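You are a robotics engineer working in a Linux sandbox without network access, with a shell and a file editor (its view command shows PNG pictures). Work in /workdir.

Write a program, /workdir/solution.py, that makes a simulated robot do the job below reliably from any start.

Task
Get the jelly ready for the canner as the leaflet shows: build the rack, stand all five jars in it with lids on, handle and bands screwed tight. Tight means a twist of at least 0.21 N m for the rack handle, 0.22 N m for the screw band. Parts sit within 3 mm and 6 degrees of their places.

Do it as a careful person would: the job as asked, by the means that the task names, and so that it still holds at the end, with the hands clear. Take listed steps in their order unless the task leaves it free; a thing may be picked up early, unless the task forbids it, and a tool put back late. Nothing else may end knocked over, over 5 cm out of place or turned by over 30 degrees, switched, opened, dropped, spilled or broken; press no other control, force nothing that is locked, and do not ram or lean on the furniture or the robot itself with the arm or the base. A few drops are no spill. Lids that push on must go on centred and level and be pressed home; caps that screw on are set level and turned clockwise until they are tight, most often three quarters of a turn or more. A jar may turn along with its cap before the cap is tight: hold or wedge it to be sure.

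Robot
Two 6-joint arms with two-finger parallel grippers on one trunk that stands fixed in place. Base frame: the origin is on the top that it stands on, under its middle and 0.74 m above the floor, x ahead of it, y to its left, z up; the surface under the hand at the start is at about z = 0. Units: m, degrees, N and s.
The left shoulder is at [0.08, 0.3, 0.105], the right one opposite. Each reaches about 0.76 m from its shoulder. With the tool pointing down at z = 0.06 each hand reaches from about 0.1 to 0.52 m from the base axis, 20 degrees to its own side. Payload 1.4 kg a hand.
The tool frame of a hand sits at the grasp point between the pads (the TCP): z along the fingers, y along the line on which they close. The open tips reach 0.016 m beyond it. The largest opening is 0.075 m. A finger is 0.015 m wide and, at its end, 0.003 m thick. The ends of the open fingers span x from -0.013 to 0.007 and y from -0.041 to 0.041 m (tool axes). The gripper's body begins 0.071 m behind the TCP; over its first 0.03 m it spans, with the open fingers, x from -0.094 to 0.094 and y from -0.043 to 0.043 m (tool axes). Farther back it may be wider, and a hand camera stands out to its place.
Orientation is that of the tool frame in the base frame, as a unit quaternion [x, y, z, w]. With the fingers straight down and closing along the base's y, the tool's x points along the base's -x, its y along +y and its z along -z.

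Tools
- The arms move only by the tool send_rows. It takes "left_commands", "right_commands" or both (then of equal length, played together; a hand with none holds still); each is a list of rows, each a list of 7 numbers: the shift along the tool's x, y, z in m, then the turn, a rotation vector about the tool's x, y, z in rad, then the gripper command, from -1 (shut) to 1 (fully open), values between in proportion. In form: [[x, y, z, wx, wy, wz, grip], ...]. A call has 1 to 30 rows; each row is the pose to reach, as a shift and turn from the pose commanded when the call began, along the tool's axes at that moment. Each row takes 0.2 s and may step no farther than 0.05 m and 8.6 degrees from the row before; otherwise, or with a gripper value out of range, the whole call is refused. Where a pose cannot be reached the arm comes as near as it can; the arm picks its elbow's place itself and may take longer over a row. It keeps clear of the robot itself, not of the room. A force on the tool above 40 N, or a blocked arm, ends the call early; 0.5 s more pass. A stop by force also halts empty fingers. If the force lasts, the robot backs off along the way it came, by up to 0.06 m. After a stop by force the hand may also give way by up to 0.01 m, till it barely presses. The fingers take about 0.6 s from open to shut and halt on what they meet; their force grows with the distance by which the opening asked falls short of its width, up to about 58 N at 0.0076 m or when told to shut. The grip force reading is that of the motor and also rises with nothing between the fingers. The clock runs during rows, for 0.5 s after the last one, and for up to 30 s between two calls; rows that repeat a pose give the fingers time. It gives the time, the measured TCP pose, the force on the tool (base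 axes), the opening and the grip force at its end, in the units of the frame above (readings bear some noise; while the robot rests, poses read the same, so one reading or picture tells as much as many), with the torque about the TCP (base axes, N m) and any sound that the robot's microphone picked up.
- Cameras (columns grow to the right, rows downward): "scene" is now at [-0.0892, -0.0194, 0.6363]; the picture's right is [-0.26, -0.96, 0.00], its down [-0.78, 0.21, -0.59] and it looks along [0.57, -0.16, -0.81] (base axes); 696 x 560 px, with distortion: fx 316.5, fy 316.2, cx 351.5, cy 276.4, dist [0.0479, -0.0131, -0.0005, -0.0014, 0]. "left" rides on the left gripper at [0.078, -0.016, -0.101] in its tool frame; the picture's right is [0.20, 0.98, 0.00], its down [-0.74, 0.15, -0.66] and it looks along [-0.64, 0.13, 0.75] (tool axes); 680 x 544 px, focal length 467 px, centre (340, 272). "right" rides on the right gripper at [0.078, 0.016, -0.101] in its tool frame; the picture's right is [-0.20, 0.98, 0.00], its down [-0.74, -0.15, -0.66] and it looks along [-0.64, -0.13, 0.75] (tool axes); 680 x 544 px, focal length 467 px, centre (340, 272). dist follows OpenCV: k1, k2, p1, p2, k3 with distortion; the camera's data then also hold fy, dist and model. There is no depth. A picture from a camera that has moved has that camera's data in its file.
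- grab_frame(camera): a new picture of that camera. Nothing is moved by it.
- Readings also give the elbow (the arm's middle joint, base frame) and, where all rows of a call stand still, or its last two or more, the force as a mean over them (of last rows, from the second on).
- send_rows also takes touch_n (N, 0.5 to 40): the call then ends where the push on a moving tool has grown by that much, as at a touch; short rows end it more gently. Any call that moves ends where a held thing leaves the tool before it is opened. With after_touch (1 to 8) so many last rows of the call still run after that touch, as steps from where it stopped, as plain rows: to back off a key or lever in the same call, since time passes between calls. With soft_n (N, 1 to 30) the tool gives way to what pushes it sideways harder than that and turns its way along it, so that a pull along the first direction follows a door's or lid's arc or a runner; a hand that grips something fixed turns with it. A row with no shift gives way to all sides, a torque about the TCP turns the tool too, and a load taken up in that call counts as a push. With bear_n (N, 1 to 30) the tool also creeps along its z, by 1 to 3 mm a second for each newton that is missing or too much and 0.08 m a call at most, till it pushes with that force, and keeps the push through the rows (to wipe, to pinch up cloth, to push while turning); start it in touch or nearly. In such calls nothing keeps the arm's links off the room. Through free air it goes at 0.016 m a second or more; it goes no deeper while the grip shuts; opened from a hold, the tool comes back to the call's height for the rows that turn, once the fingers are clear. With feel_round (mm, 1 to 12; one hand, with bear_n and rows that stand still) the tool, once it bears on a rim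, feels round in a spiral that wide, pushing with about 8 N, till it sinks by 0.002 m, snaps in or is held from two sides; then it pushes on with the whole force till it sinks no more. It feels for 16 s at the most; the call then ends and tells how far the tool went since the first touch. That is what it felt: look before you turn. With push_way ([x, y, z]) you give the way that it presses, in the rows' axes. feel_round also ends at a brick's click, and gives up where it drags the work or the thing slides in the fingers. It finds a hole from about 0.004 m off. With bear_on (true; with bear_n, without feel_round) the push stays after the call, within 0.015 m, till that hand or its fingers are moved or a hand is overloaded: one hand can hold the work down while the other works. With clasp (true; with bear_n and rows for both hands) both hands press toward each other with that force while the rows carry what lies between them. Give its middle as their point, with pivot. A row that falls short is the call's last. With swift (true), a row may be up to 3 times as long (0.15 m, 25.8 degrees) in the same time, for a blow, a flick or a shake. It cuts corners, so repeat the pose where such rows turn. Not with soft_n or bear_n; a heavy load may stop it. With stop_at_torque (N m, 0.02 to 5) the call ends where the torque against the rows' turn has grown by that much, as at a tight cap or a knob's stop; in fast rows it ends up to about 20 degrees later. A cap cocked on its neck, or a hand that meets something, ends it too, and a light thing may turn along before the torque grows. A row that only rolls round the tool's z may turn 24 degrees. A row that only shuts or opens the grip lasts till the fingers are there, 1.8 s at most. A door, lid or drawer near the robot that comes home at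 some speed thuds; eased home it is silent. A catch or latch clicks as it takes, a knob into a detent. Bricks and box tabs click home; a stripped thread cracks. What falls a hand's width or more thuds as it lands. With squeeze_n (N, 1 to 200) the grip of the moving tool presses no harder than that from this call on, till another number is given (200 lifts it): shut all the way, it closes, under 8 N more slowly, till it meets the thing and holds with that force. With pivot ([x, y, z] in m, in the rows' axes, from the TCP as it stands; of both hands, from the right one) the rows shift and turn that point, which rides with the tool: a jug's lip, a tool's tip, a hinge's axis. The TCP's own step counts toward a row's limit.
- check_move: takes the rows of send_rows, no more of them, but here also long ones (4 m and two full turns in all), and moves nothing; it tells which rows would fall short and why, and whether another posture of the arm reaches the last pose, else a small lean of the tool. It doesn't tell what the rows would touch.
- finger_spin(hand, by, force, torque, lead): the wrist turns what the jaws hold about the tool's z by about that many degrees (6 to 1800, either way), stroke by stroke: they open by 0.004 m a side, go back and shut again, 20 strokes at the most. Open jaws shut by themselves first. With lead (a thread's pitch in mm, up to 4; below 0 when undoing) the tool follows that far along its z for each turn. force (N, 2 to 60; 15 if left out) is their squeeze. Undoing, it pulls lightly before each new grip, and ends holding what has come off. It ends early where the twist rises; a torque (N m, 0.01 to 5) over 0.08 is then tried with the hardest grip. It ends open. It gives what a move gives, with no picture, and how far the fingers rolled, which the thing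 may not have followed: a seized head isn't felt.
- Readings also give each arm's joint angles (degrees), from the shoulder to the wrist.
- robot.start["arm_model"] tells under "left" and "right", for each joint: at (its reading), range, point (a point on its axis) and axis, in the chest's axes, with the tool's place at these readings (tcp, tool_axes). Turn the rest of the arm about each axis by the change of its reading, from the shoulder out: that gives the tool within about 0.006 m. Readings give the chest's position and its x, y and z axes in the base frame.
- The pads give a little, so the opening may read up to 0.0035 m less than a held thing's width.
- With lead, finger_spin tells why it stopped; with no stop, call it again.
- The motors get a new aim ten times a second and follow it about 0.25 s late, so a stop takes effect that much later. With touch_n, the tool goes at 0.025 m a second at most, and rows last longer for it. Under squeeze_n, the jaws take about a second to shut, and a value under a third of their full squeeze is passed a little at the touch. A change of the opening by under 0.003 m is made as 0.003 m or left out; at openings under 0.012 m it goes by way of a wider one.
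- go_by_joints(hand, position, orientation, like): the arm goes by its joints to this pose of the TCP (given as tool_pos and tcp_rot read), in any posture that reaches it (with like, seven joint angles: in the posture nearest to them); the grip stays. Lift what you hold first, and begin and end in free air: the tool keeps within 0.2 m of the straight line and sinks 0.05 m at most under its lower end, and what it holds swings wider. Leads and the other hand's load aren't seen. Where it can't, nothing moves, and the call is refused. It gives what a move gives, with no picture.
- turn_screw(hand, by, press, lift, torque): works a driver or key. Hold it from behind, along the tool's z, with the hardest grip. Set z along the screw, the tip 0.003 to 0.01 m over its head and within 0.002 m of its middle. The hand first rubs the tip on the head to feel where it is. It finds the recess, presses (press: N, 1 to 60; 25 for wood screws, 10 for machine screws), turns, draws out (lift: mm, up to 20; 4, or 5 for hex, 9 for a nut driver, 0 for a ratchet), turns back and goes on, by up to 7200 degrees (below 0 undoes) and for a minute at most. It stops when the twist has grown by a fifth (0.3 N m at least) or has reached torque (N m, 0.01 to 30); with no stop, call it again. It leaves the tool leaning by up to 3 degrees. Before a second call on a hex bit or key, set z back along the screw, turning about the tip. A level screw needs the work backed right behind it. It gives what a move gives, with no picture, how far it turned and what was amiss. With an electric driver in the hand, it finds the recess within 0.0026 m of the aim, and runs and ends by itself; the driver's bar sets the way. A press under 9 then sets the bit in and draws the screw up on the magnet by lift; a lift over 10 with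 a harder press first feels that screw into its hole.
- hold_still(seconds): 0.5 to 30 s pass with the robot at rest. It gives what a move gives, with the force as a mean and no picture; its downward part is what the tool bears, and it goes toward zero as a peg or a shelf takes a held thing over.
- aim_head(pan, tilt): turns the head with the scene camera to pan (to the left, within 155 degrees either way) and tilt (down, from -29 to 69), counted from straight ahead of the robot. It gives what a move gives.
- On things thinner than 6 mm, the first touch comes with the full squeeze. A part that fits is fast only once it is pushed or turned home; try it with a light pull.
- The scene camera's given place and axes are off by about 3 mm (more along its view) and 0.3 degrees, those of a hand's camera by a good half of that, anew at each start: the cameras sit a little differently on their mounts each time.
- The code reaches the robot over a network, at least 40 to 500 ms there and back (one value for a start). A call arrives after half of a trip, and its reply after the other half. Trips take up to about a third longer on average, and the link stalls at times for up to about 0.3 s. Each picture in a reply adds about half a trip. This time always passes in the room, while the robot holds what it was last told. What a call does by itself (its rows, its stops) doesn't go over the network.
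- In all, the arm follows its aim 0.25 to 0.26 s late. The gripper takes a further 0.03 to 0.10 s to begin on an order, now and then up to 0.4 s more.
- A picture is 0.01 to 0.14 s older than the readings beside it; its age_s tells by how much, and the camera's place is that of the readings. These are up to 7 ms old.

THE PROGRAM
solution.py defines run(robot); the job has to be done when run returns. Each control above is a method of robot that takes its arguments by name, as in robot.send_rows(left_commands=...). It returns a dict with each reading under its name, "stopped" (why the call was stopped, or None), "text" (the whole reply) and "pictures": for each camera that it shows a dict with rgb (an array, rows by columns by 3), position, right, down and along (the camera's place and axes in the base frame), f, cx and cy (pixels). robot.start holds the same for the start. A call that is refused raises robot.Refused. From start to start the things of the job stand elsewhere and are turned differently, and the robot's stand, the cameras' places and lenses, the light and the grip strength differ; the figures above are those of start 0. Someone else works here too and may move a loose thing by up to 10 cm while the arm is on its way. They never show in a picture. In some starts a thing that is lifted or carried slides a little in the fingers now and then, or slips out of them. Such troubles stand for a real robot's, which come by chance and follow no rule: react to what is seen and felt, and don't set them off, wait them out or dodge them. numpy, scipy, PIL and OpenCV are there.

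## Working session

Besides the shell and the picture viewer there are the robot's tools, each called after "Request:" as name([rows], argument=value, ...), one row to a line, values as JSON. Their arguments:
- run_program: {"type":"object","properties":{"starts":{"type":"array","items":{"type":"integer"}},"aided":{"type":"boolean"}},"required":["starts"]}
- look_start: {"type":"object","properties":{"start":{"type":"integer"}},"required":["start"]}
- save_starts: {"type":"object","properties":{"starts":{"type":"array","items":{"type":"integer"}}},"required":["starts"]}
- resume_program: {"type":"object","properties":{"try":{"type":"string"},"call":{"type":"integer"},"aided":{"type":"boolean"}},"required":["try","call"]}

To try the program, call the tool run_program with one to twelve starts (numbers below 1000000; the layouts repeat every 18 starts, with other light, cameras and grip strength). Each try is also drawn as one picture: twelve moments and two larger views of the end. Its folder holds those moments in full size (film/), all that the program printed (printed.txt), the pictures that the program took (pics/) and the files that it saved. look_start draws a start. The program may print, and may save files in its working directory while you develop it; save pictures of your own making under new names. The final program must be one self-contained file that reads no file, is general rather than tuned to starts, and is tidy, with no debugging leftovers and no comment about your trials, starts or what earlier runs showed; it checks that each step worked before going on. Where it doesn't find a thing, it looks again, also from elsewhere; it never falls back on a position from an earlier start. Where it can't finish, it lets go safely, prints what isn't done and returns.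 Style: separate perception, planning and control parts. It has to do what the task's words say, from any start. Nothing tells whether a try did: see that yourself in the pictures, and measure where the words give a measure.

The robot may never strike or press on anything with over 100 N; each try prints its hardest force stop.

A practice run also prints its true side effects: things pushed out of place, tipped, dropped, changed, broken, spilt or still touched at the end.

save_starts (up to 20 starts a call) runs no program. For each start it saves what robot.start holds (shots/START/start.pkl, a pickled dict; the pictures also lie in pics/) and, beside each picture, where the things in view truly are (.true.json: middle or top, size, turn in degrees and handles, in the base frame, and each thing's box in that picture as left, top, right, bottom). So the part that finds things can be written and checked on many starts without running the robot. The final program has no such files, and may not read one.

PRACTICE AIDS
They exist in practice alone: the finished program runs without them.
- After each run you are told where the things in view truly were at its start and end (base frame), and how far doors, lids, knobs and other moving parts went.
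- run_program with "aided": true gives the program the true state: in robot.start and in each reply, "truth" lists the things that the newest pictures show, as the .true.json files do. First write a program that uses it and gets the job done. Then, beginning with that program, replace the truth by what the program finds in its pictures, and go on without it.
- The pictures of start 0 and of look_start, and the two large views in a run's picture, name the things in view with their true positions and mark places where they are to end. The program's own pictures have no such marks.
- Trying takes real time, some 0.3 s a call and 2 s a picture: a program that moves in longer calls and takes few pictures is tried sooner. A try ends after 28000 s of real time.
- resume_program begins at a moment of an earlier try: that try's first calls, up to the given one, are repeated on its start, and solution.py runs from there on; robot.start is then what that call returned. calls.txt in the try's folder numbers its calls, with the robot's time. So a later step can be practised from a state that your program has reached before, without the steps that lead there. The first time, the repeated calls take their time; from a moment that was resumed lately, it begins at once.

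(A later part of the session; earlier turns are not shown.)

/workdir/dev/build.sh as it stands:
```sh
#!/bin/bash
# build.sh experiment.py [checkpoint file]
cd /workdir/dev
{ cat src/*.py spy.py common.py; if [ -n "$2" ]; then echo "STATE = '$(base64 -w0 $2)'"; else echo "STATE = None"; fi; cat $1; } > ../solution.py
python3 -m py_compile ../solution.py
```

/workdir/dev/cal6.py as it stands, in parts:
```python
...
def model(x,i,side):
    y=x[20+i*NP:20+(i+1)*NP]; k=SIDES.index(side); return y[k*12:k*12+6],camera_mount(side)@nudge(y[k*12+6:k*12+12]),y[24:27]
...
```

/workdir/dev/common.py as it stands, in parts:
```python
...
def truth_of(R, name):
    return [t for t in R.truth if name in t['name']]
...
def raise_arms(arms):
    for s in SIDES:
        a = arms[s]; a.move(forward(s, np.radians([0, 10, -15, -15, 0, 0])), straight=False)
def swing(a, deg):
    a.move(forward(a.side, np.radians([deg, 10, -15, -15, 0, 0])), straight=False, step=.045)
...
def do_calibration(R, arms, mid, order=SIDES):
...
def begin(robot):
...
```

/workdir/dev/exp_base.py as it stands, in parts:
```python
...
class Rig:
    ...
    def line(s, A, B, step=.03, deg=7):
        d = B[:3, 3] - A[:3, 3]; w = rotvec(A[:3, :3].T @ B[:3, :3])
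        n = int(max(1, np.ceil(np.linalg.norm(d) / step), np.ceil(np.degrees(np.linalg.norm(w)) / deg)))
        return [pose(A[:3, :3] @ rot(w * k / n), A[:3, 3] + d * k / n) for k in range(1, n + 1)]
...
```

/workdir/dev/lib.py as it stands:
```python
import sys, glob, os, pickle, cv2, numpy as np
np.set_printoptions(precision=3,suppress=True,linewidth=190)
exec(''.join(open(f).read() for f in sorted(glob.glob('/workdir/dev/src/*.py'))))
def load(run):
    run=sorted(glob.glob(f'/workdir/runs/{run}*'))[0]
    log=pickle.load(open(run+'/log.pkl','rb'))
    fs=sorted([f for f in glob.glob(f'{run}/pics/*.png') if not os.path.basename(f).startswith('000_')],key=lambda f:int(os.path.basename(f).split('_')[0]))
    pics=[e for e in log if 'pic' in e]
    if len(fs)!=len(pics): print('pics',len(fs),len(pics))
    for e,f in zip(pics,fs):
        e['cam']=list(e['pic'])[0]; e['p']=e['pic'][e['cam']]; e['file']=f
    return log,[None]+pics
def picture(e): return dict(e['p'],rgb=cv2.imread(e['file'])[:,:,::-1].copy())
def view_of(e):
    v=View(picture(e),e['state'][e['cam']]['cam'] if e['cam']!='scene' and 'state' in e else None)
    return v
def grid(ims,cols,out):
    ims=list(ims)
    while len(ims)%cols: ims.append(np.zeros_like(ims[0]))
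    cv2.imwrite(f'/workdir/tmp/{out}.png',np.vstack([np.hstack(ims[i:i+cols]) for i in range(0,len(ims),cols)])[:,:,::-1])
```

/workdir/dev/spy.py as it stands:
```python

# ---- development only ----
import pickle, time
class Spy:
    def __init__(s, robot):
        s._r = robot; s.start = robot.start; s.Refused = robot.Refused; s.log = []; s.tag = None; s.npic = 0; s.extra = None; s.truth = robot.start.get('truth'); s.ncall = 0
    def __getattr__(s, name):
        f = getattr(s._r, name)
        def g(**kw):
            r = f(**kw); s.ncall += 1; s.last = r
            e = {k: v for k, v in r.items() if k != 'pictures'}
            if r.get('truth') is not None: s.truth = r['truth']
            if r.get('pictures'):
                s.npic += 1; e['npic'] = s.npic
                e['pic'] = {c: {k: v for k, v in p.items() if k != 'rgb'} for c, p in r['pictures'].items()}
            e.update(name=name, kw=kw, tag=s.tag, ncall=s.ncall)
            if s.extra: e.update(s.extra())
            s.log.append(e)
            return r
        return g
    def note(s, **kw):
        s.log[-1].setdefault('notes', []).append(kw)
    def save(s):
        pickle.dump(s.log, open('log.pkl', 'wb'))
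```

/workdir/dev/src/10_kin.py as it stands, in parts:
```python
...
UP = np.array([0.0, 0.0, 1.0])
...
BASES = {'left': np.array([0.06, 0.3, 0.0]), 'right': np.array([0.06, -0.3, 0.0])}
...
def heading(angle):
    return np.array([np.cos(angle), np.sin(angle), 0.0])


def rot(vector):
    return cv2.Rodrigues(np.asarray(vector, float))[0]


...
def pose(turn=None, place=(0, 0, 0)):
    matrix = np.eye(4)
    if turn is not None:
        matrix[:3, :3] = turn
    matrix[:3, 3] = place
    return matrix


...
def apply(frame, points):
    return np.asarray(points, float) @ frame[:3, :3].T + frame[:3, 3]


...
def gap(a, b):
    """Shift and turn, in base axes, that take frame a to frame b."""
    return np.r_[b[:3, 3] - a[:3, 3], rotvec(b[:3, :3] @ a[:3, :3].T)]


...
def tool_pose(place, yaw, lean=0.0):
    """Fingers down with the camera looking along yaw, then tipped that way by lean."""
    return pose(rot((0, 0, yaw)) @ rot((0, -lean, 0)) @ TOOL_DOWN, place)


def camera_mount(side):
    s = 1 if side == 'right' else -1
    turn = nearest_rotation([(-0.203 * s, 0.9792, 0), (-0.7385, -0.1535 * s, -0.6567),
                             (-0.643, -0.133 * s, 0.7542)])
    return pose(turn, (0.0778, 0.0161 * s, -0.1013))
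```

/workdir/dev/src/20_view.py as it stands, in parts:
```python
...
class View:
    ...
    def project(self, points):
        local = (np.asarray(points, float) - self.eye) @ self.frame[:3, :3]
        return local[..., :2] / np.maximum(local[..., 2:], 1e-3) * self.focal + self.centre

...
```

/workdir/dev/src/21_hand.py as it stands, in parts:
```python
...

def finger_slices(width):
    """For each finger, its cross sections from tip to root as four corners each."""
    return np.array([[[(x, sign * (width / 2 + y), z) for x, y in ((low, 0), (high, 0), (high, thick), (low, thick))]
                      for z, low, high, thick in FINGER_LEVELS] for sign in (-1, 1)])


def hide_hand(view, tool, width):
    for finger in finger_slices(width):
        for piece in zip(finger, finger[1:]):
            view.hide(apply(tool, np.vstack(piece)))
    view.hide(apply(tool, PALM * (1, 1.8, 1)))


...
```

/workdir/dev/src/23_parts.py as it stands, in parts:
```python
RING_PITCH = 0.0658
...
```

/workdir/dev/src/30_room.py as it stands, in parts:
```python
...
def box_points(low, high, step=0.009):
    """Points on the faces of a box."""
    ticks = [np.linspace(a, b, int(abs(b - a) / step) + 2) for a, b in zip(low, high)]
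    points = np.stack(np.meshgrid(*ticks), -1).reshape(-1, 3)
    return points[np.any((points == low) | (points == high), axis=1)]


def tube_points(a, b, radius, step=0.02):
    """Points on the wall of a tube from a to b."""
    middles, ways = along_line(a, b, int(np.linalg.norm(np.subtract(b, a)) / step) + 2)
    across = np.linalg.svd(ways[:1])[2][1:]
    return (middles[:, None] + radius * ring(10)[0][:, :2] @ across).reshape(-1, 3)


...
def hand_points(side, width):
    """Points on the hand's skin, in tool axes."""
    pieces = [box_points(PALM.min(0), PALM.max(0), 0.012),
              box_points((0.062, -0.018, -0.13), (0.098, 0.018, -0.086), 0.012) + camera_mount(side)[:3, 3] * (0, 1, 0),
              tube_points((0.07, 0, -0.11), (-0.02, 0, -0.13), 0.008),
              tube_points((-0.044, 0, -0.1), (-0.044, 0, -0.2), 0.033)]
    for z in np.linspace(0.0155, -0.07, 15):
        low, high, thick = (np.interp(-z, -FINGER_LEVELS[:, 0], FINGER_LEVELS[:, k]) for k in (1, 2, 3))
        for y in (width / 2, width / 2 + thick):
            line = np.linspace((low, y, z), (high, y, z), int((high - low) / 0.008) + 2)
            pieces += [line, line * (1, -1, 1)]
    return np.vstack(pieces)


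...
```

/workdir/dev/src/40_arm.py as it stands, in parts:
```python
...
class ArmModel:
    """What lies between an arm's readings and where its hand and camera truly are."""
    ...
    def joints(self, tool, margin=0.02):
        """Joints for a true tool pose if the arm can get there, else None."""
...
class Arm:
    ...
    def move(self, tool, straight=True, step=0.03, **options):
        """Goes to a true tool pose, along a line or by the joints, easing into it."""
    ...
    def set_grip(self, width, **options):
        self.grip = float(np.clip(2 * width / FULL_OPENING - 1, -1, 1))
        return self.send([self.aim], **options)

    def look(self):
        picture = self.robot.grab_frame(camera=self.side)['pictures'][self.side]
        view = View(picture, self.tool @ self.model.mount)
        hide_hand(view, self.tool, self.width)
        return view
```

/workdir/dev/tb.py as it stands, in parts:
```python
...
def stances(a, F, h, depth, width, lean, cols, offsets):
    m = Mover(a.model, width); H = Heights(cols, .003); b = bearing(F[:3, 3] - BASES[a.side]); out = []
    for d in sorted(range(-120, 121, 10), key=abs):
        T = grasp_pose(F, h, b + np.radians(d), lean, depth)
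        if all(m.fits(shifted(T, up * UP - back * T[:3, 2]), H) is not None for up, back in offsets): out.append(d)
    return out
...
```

```bash
cd /workdir/dev; cat > /tmp/o.py <<'E'
exec(open('/workdir/dev/lib.py').read()); exec(open('/workdir/dev/tb.py').read())
class A: side='right'; model=ArmModel('right',camera_mount('right'))
def rng(o):
    o=sorted(o); out=[]; 
    for d in o:
        if out and d-out[-1][1]<=10: out[-1][1]=d
        else: out.append([d,d])
    return ','.join('%d..%d'%tuple(x) for x in out) or '-'
for D in (.28,.35):
  P=BASES['right']+D*heading(.5)
  for phi in (0,18,36,54,72,108,144,180):
    ang=.5+np.pi+np.radians(phi); rings=[P+RING_PITCH*heading(ang+.4*np.pi*k) for k in range(5)]
    cols=[(BASES['right'],.055,.25),(P,.016,.158),(P,.104,.006),(P,.097,.036)]+[(r,.026,.07) for r in rings[1:]]
    print('D',D,'phi',phi,'band',' | '.join('%d: %s'%(l,rng(stances(A,pose(place=rings[0]+.056*UP),.008,.010,.058,np.radians(l),cols,((0,0),(.012,0))))) for l in (0,10,15,20,25,30,35)))
    print('            jar ',' | '.join('%d: %s'%(l,rng(stances(A,pose(place=rings[0]+.006*UP),.055,.008,.054,np.radians(l),cols,((0,0),(.02,0),(.036,0))))) for l in (0,10,15,20,25,30,35)))
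E
python3 /tmp/o.py
```

```text
D 0.28 phi 0 band 0: -120..-120,120..120 | 10: - | 15: - | 20: - | 25: -10..10 | 30: -20..-10,20..20 | 35: -40..-10,30..40
            jar  0: -120..-120,120..120 | 10: - | 15: - | 20: - | 25: 0..0 | 30: -10..0 | 35: -30..-10,40..40
D 0.28 phi 18 band 0: -110..-100 | 10: -110..-110 | 15: - | 20: - | 25: 20..30 | 30: 0..40 | 35: -20..-10,20..60
            jar  0: -110..-100 | 10: -110..-110 | 15: - | 20: - | 25: 30..30 | 30: 10..30 | 35: 20..40
D 0.28 phi 36 band 0: -80..-80 | 10: -100..-90 | 15: -110..-100 | 20: - | 25: 40..50 | 30: 30..70 | 35: 10..90
            jar  0: -80..-80 | 10: -100..-90 | 15: -110..-100 | 20: - | 25: - | 30: 40..50 | 35: 20..70
D 0.28 phi 54 band 0: -60..-60 | 10: -80..-70 | 15: -100..-80 | 20: -100..-100 | 25: 60..70 | 30: 50..90 | 35: 30..90
            jar  0: -60..-60 | 10: -80..-70 | 15: -90..-80 | 20: -100..-100 | 25: 70..70 | 30: 60..80 | 35: 40..90
D 0.28 phi 72 band 0: -120..-120,-40..-40 | 10: -110..-110,-60..-50 | 15: -110..-100,-80..-60 | 20: -110..-110,-80..-80 | 25: 80..90 | 30: 60..100 | 35: 50..90
            jar  0: -120..-120,-40..-40 | 10: -60..-50 | 15: -110..-110,-80..-60 | 20: -80..-80 | 25: 80..90 | 30: 80..90 | 35: 60..90
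D 0.28 phi 108 band 0: -120..-80,-10..0 | 10: -100..-80,-30..-20 | 15: -90..-70,-50..-30 | 20: -80..-70,-50..-40 | 25: - | 30: 100..100 | 35: 80..100
            jar  0: -120..-80,-10..0 | 10: -100..-80,-30..-20 | 15: -90..-80,-40..-30 | 20: -50..-50 | 25: - | 30: - | 35: 100..100
D 0.28 phi 144 band 0: -90..-50,20..30 | 10: -70..-50,0..20 | 15: -60..0 | 20: -50..-40,-20..-10 | 25: - | 30: - | 35: -
            jar  0: -90..-50,20..30 | 10: -70..-50,0..20 | 15: -60..-50,-10..0 | 20: -40..-40 | 25: - | 30: - | 35: -
D 0.28 phi 180 band 0: -60..-20,50..60 | 10: -50..-20,40..50 | 15: -30..-10,10..30 | 20: -20..-20 | 25: - | 30: - | 35: -
            jar  0: -60..-20,50..60 | 10: -40..-20,40..40 | 15: -30..-20,20..30 | 20: - | 25: - | 30: - | 35: -
D 0.35 phi 0 band 0: -120..-120,120..120 | 10: - | 15: - | 20: - | 25: -10..10 | 30: -20..20 | 35: -40..40
            jar  0: -120..-120,120..120 | 10: - | 15: - | 20: - | 25: - | 30: -10..10 | 35: -30..40
D 0.35 phi 18 band 0: -110..-100 | 10: -110..-110 | 15: - | 20: - | 25: 20..30 | 30: 0..40 | 35: -20..60
            jar  0: -110..-100 | 10: -110..-110 | 15: - | 20: - | 25: 20..30 | 30: 10..30 | 35: 0..50
D 0.35 phi 36 band 0: -90..-80 | 10: -100..-90 | 15: -110..-110 | 20: - | 25: 40..50 | 30: 20..60 | 35: 0..80
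            jar  0: -90..-80 | 10: -100..-90 | 15: -110..-110 | 20: - | 25: 40..50 | 30: 30..50 | 35: 20..80
D 0.35 phi 54 band 0: -70..-60 | 10: -90..-70 | 15: -110..-80 | 20: -100..-100 | 25: 60..70 | 30: 40..90 | 35: 20..100
            jar  0: -70..-60 | 10: -80..-70 | 15: -100..-80 | 20: - | 25: 70..70 | 30: 50..70 | 35: 30..100
D 0.35 phi 72 band 0: -120..-120,-50..-40 | 10: -70..-50 | 15: -110..-110,-80..-70 | 20: -110..-110,-80..-80 | 25: 80..90 | 30: 60..100 | 35: 40..100
            jar  0: -120..-120,-50..-40 | 10: -70..-50 | 15: -80..-70 | 20: -110..-110 | 25: 80..80 | 30: 70..90 | 35: 60..90
D 0.35 phi 108 band 0: -120..-90,-10..0 | 10: -110..-80,-30..-20 | 15: -90..-70,-50..-30 | 20: -80..-80,-50..-50 | 25: - | 30: 100..100 | 35: 80..90
            jar  0: -120..-90,-10..0 | 10: -110..-80,-30..-20 | 15: -90..-80,-40..-30 | 20: -50..-50 | 25: - | 30: - | 35: 90..90
D 0.35 phi 144 band 0: -90..-50,20..30 | 10: -80..-50,0..10 | 15: -60..-40,-10..0 | 20: -50..-40,-20..-20 | 25: - | 30: - | 35: -
            jar  0: -90..-50,30..30 | 10: -70..-50,0..10 | 15: -60..-50,-10..0 | 20: - | 25: - | 30: - | 35: -
D 0.35 phi 180 band 0: -60..-20,50..60 | 10: -50..-20,30..40 | 15: -30..-10,10..30 | 20: -10..-10,10..20 | 25: - | 30: - | 35: -
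            jar  0: -60..-60,60..60 | 10: -40..-20,40..40 | 15: -30..-20,20..30 | 20: - | 25: - | 30: - | 35: -
```

```bash
cd /workdir/dev; cat > t6_.py <<'E'
def run(robot):
    R, arms, kw = begin(robot)
    try:
        raise_arms(arms); R.grab_frame(camera='scene')
        plate = do_calibration(R, arms, np.array(truth_of(R, 'plate')[0]['centre']), ('right', 'left'))
        L, Rt = arms['left'], arms['right']; swing(Rt, 0); L.set_grip(.05); R.tag = 'carve'
        for z in (.075, .15):
            for yaw in (-150, -125, -95, -65, -35, -5, 25, 55):
                Ty = tool_pose([.27, .075, z], np.radians(yaw))
                if L.model.joints(Ty) is None: continue
                L.move(Ty, straight=False)
                if yaw in (-150, -125) or 1:
                    c = apply(Ty, (.01, 0, -.07)); best = None
                    for lean in (40, 35, 30, 25):
                        T = tool_pose((0, 0, 0), 1.15, np.radians(lean)); cam = T @ Rt.model.mount
                        d = rot(cam[:3, 0] * .27) @ cam[:3, 2]
                        T[:3, 3] = np.array([.27, .075, z + .07]) - .27 * d - cam[:3, 3]
                        if Rt.model.joints(T) is not None and T[2, 3] > .07: best = T; break
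                    if np.linalg.norm(gap(best, Rt.tool)) > .02: Rt.move(best, straight=False)
                Rt.look()
            swing(Rt, 0)
        swing(L, 0)
    finally:
        R.save()
E
cat tb.py t6_.py > t6.py; ./build.sh t6.py; cat > /tmp/o.py <<'E'
exec(open('/workdir/dev/lib.py').read())
for z in (.075,.15):
  for lean in (40,35,30,25):
    T = tool_pose((0, 0, 0), 1.15, np.radians(lean)); cam = T @ camera_mount('right')
    d = rot(cam[:3, 0] * .27) @ cam[:3, 2]
    T[:3, 3] = np.array([.27, .075, z + .07]) - .27 * d - cam[:3, 3]
    print(z,lean,d,T[:3,3],ArmModel('right',camera_mount('right')).joints(T))
E
python3 /tmp/o.py
```

```text
0.075 40 [ 0.449  0.789 -0.419] [ 0.214 -0.031  0.231] [ 1.019 -0.26   0.165 -0.599 -0.084 -0.1  ]
0.075 35 [ 0.433  0.753 -0.496] [ 0.218 -0.024  0.241] [ 1.03  -0.137 -0.015 -0.456 -0.069 -0.098]
0.075 30 [ 0.414  0.71  -0.57 ] [ 0.221 -0.016  0.25 ] [ 1.04  -0.004 -0.212 -0.304 -0.055 -0.095]
0.075 25 [ 0.392  0.662 -0.639] [ 0.225 -0.007  0.259] [ 1.049  0.145 -0.441 -0.139 -0.043 -0.092]
0.15 40 [ 0.449  0.789 -0.419] [ 0.214 -0.031  0.306] [ 1.019 -0.12  -0.282 -0.292 -0.084 -0.1  ]
0.15 35 [ 0.433  0.753 -0.496] [ 0.218 -0.024  0.316] [ 1.03   0.037 -0.532 -0.113 -0.069 -0.098]
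0.15 30 [ 0.414  0.71  -0.57 ] [ 0.221 -0.016  0.325] None
0.15 25 [ 0.392  0.662 -0.639] [ 0.225 -0.007  0.334] None
```

```bash
cd /workdir/dev; cat > t6_.py <<'E'
def run(robot):
    R, arms, kw = begin(robot)
    try:
        raise_arms(arms); R.grab_frame(camera='scene')
        plate = do_calibration(R, arms, np.array(truth_of(R, 'plate')[0]['centre']), ('right',))
        a = arms['right']; swing(arms['left'], 60); a.set_grip(.05); R.tag = 'carve'
        R.aim_head(pan=-10, tilt=42)
        for lean, z in ((90, .46), (55, .42)):
            for roll in (-110, -90, -45, 0, 45, 90, 110):
                T = tool_pose((.13, .04, z), 1.37, np.radians(lean)) @ pose(rot((0, 0, np.radians(roll))))
                if a.model.joints(T) is None: print('no', lean, roll); continue
                a.move(T, straight=False); R.grab_frame(camera='scene')
        swing(a, 0)
    finally:
        R.save()
E
cat tb.py t6_.py > t6.py; ./build.sh t6.py
```

```text
(no output)
```

Request:
run_program(starts=[2], aided=true)

```text
start 2: the program ran to its end; ended at 90 s after 51 calls; force stops 0; side effects: none; picture: runs/022_start2/film.png
truly, at the start (base frame, m): canning rack plate middle [0.345, -0.128, 0.026], turned -2.0 degrees; rack spacer middle [0.394, -0.289, 0.021], turned 89.0 degrees; jar divider middle [0.396, -0.416, 0.015], turned -90.0 degrees; small jelly jar middle [0.472, 0.253, 0.039], turned -90.0 degrees; flat jar lid middle [0.397, 0.077, 0.019], turned -90.0 degrees; small jelly jar middle [0.472, 0.165, 0.039], turned -90.0 degrees; flat jar lid middle [0.322, 0.253, 0.019], turned -90.0 degrees; small jelly jar middle [0.472, 0.077, 0.039], turned -90.0 degrees; flat jar lid middle [0.322, 0.165, 0.019], turned -90.0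 degrees; small jelly jar middle [0.397, 0.253, 0.039], turned -90.0 degrees; flat jar lid middle [0.322, 0.077, 0.019], turned -90.0 degrees; small jelly jar middle [0.397, 0.165, 0.039], turned -90.0 degrees; flat jar lid middle [0.247, 0.253, 0.019], turned -90.0 degrees; rack handle middle [0.476, -0.528, 0.064], turned -90.0 degrees; screw band middle [0.199, 0.17, 0.012], turned 175.0 degrees; screw band middle [0.15, 0.085, 0.007], turned -103.0 degrees
truly, at the end (base frame, m): canning rack plate middle [0.345, -0.128, 0.026], turned -2.0 degrees; rack spacer middle [0.394, -0.289, 0.021], turned 89.0 degrees; jar divider middle [0.396, -0.416, 0.015], turned -90.0 degrees; small jelly jar middle [0.472, 0.253, 0.039], turned -90.0 degrees; flat jar lid middle [0.397, 0.077, 0.019], turned -90.0 degrees; small jelly jar middle [0.472, 0.165, 0.039], turned -90.0 degrees; flat jar lid middle [0.322, 0.253, 0.019], turned -90.0 degrees; small jelly jar middle [0.472, 0.077, 0.039], turned -90.0 degrees; flat jar lid middle [0.322, 0.165, 0.019], turned -90.0 degrees; small jelly jar middle [0.397, 0.253, 0.039], turned -90.0 degrees; flat jar lid middle [0.322, 0.077, 0.019], turned -90.0 degrees; small jelly jar middle [0.397, 0.165, 0.039], turned -90.0 degrees; flat jar lid middle [0.247, 0.253, 0.019], turned -90.0 degrees; rack handle middle [0.476, -0.528, 0.064], turned -90.0 degrees; screw band middle [0.199, 0.17, 0.012], turned 175.0 degrees; screw band middle [0.15, 0.085, 0.007], turned -103.0 degrees
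cal [66, 67, 43, 68, 36, 62, 65] [0.8 0.3 0.2 1.3 0.4 0.3 0.5] [ 343.1 -126.6] 0.3
no 55 0
```

```bash
cd /workdir/dev; cat > /tmp/o.py <<'E'
exec(open('/workdir/dev/lib.py').read())
log,pics=load('022'); ims=[]
for n in (10,11,12,13,14,17,18,19):
    e=pics[n]; v=view_of(e); T=e['state']['right']['tool']; c=v.project(apply(T,(0,0,-.065))); h=125; s=450/2/h
    A=np.array([[s,0,-s*(c[0]-h)],[0,s,-s*(c[1]-h)]]); im=cv2.warpAffine((255*(v.rgb/255.)**.6).astype(np.uint8),A,(450,450),flags=cv2.INTER_CUBIC)
    P=lambda p:(np.c_[v.project(apply(T,p)),np.ones(len(p))]@A.T).round().astype(np.int32)
    def box(C,col):
        px=P(C)
        for i in range(8):
            for j in (1,2,4):
                if not i&j: cv2.line(im,tuple(px[i]),tuple(px[i|j]),col,1)
    box(apply(camera_mount('right'),np.array([(x,y,z) for x in (-12,12) for y in (-12,12) for z in (-24,0)])/1e3),(255,0,0))
    for f in finger_slices(.05):
        for k in range(4): cv2.polylines(im,[P(f[:,k])],False,(0,255,255),1)
    ims.append(im)
grid(ims,4,'c1')
E
python3 /tmp/o.py
```

```text
(no output)
```

View /workdir/tmp/c1.png

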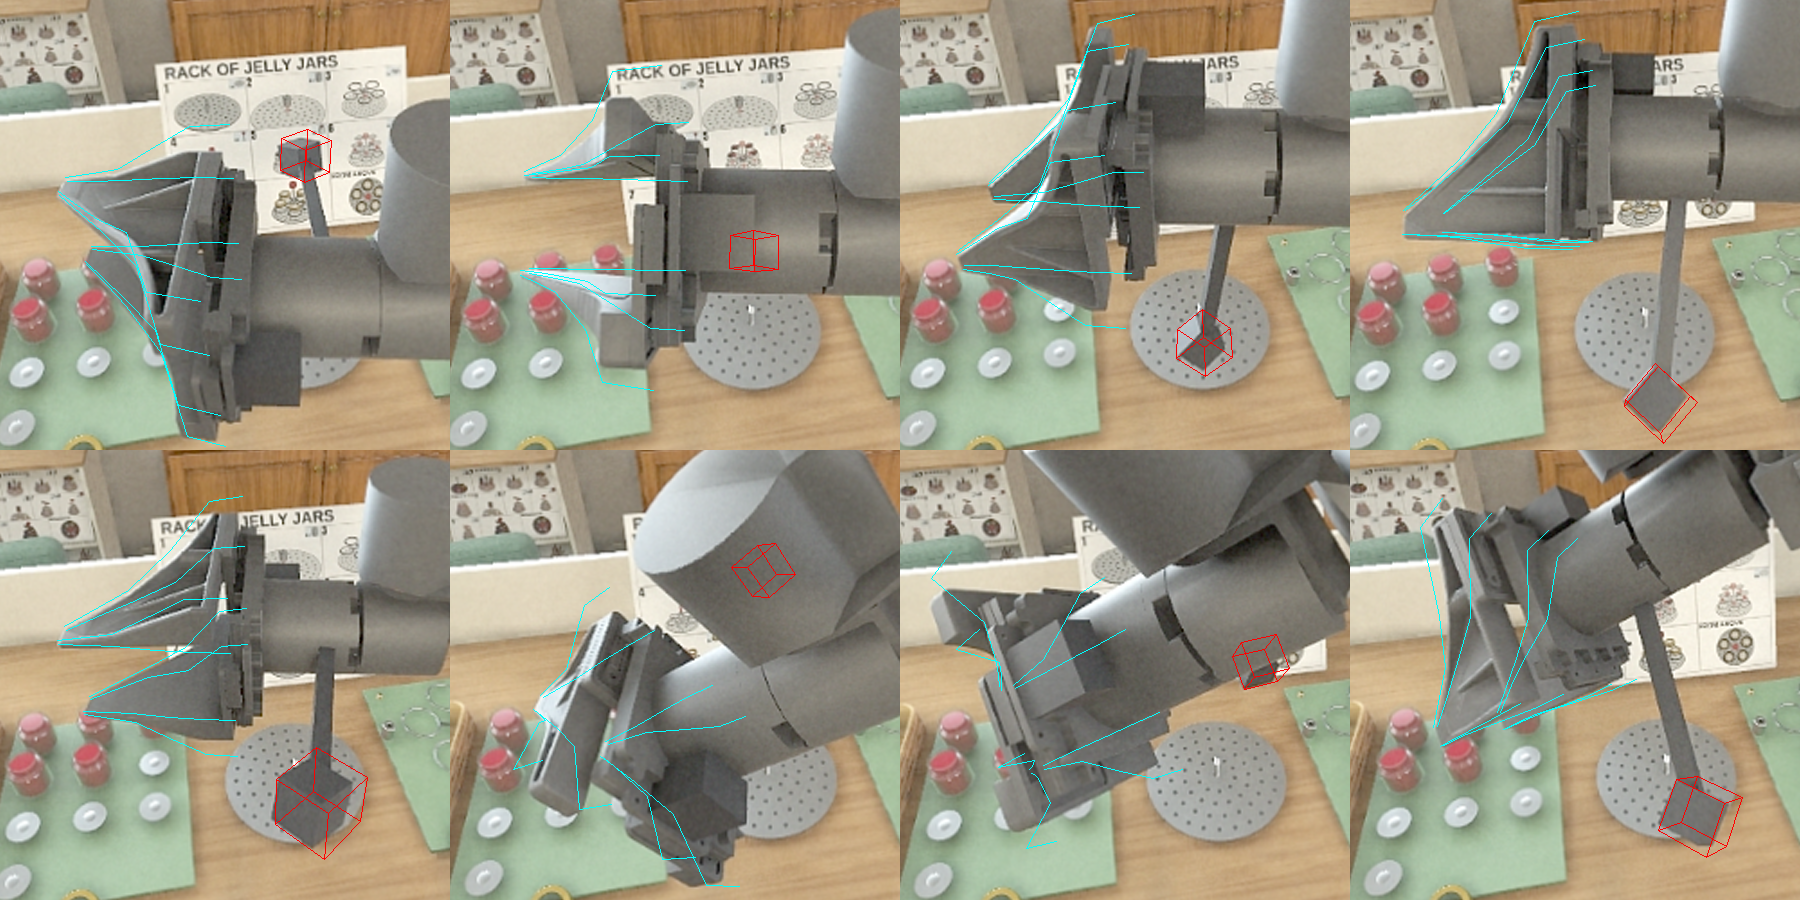

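```bash
cd /workdir/dev; cat > /tmp/o.py <<'E'
exec(open('/workdir/dev/lib.py').read())
log,pics=load('022'); ims=[]
FINGER_LEVELS = np.array([(15.5, -5.5, 5.5, 2.6), (1.5, -17, 5.5, 6), (-12, -29, 6, 10), (-33, -49, 6, 16), (-46,-68,6,20),
                          (-51, -88, 6, 22), (-63, -88, 6, 22)]) / 1000 
for n in (10,11,12,14,15,16):
    e=pics[n]; v=view_of(e); T=e['state']['right']['tool']; c=v.project(apply(T,(-.02,0,-.04))); h=95; s=600/2/h
    A=np.array([[s,0,-s*(c[0]-h)],[0,s,-s*(c[1]-h)]]); im=cv2.warpAffine((255*(v.rgb/255.)**.6).astype(np.uint8),A,(600,600),flags=cv2.INTER_CUBIC)
    P=lambda p:(np.c_[v.project(apply(T,p)),np.ones(len(p))]@A.T).round().astype(np.int32)
    def box(C,col):
        px=P(C)
        for i in range(8):
            for j in (1,2,4):
                if not i&j: cv2.line(im,tuple(px[i]),tuple(px[i|j]),col,1)
    box(np.array([(x,y,z) for x in (-94,6) for y in (-43,43) for z in (-84,-64)])/1e3,(255,255,0))
    for f in finger_slices(.05):
        for k in range(4): cv2.polylines(im,[P(f[:,k])],False,(0,255,255),1)
        cv2.polylines(im,[P(f[-1])],True,(0,255,255),1)
    ims.append(im)
grid(ims,3,'c1')
E
python3 /tmp/o.py
```

```text
(no output)
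```

View /workdir/tmp/c1.png

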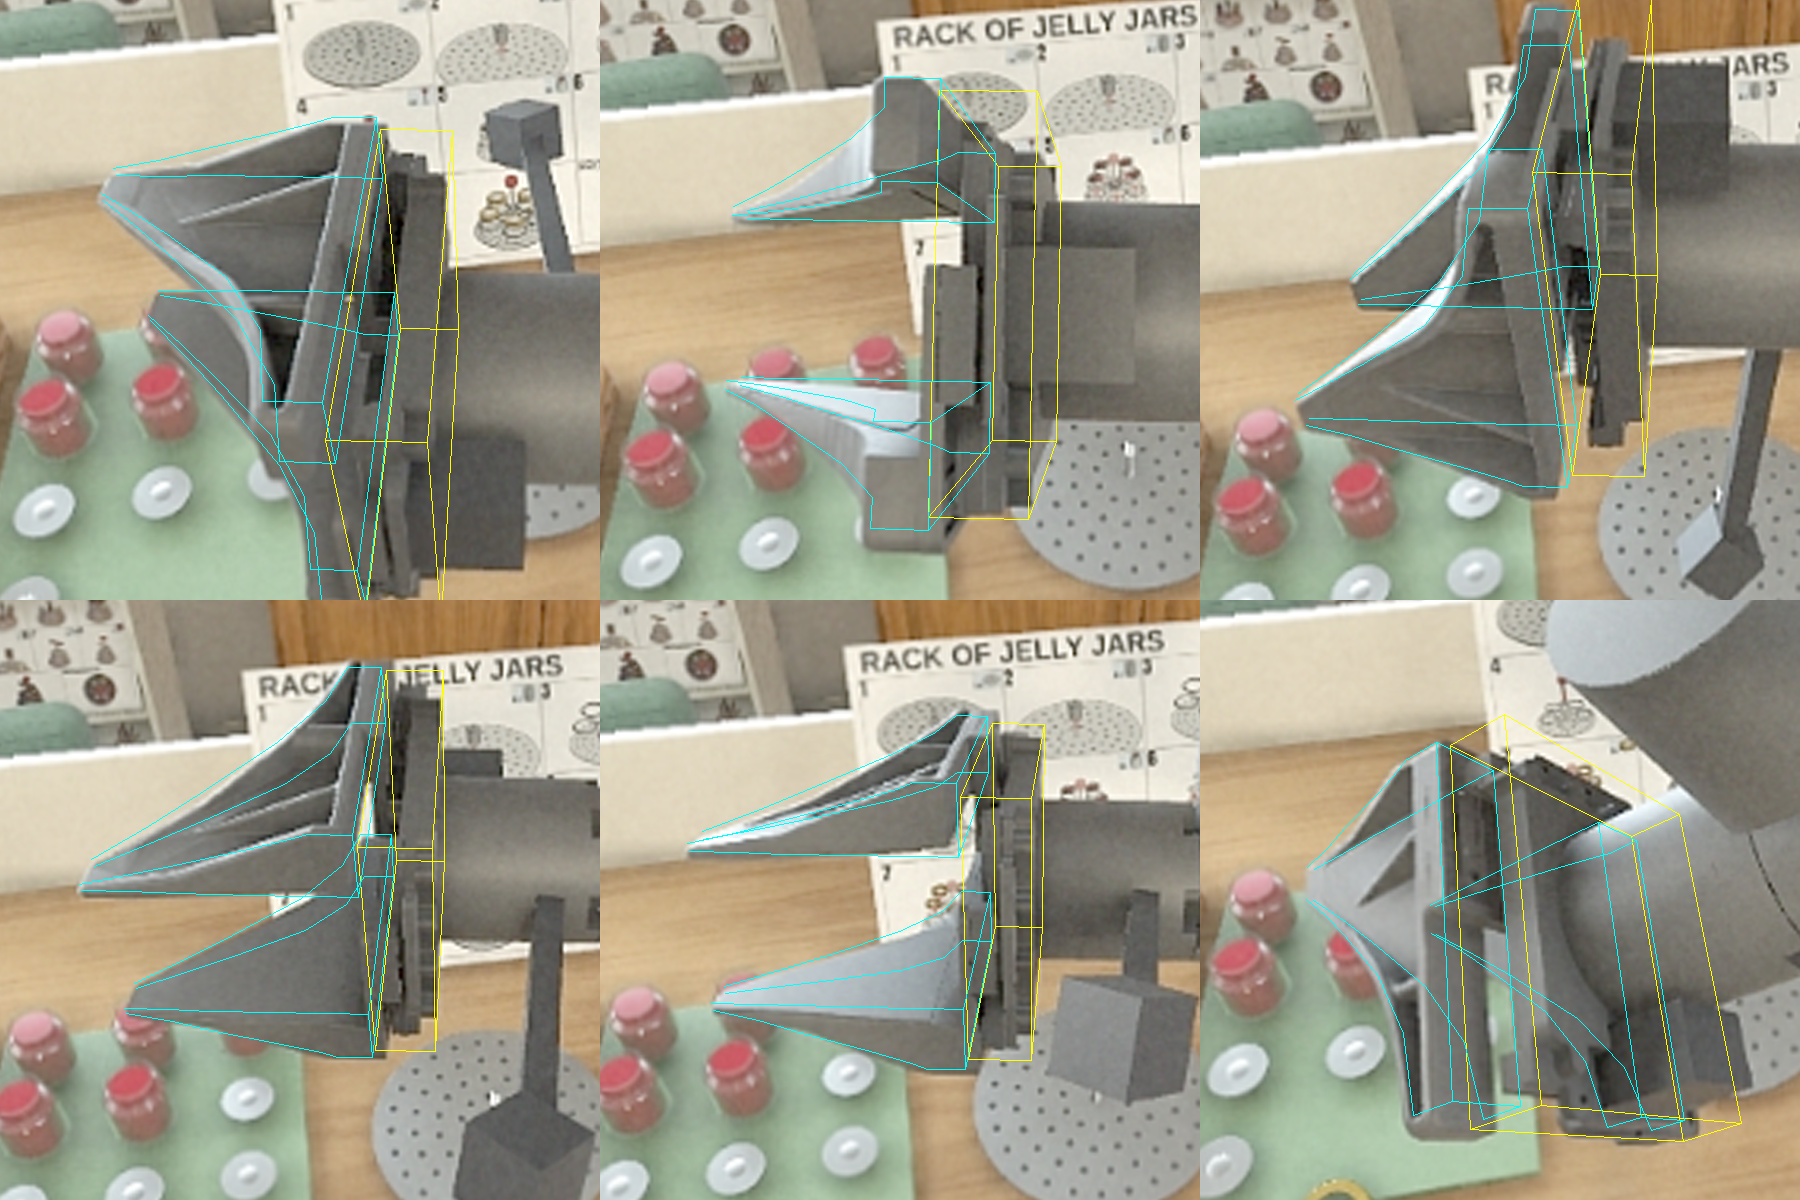

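```bash
cd /workdir/dev; python3 - <<'E'
s=open('src/21_hand.py').read()
a=s.index('FINGER_LEVELS'); b=s.index('def finger_slices')
s=s[:a]+'''FINGER_LEVELS = np.array([(15.5, -5.5, 5.7, 2.6), (1.5, -18, 6, 6.5), (-12, -30, 6.3, 10.5), (-33, -50, 7, 17),
                          (-45, -68, 7, 21), (-50, -91, 7, 23), (-66, -91, 7, 23)]) / 1000    # z, x from, x to, thickness
PALM = np.array([(x, y, z) for x in (-94, 6) for y in (-43, 43) for z in (-62, -86)]) / 1000


'''+s[b:]
open('src/21_hand.py','w').write(s)
s=open('src/30_room.py').read()
a=s.index("    pieces = [box_points(PALM"); b=s.index("        low, high, thick =")
s=s[:a]+'''    pieces = [box_points(PALM.min(0), PALM.max(0), 0.012),
              apply(camera_mount(side), box_points((-0.0115, -0.0115, -0.023), (0.0115, 0.0115, 0))),
              tube_points((0.08, 0, -0.11), (-0.02, 0, -0.114), 0.007, 0.012),
              tube_points((-0.044, 0, -0.086), (-0.044, 0, -0.2), 0.031), tube_points((-0.08, 0, -0.086), (-0.08, 0, -0.11), 0.018)]
    for z in np.linspace(0.0155, -0.066, 16):
'''+s[b:]
open('src/30_room.py','w').write(s)
E
cat > /tmp/o.py <<'E'
exec(open('/workdir/dev/lib.py').read())
ims=[]
for run,n in (('013',8),('013',11),('013',18)):
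    log,pics=load(run); e=pics[n]; v=view_of(e); st=e['state']['right']; hide_hand(v,st['tool'],st['width']); im=(255*(v.rgb/255.)**.6).astype(np.uint8)
    cs,_=cv2.findContours(v.hidden,cv2.RETR_LIST,cv2.CHAIN_APPROX_NONE); cv2.drawContours(im,cs,-1,(0,255,255),1); ims.append(im)
grid(ims,3,'c1')
E
python3 /tmp/o.py
```

```text
(no output)
```

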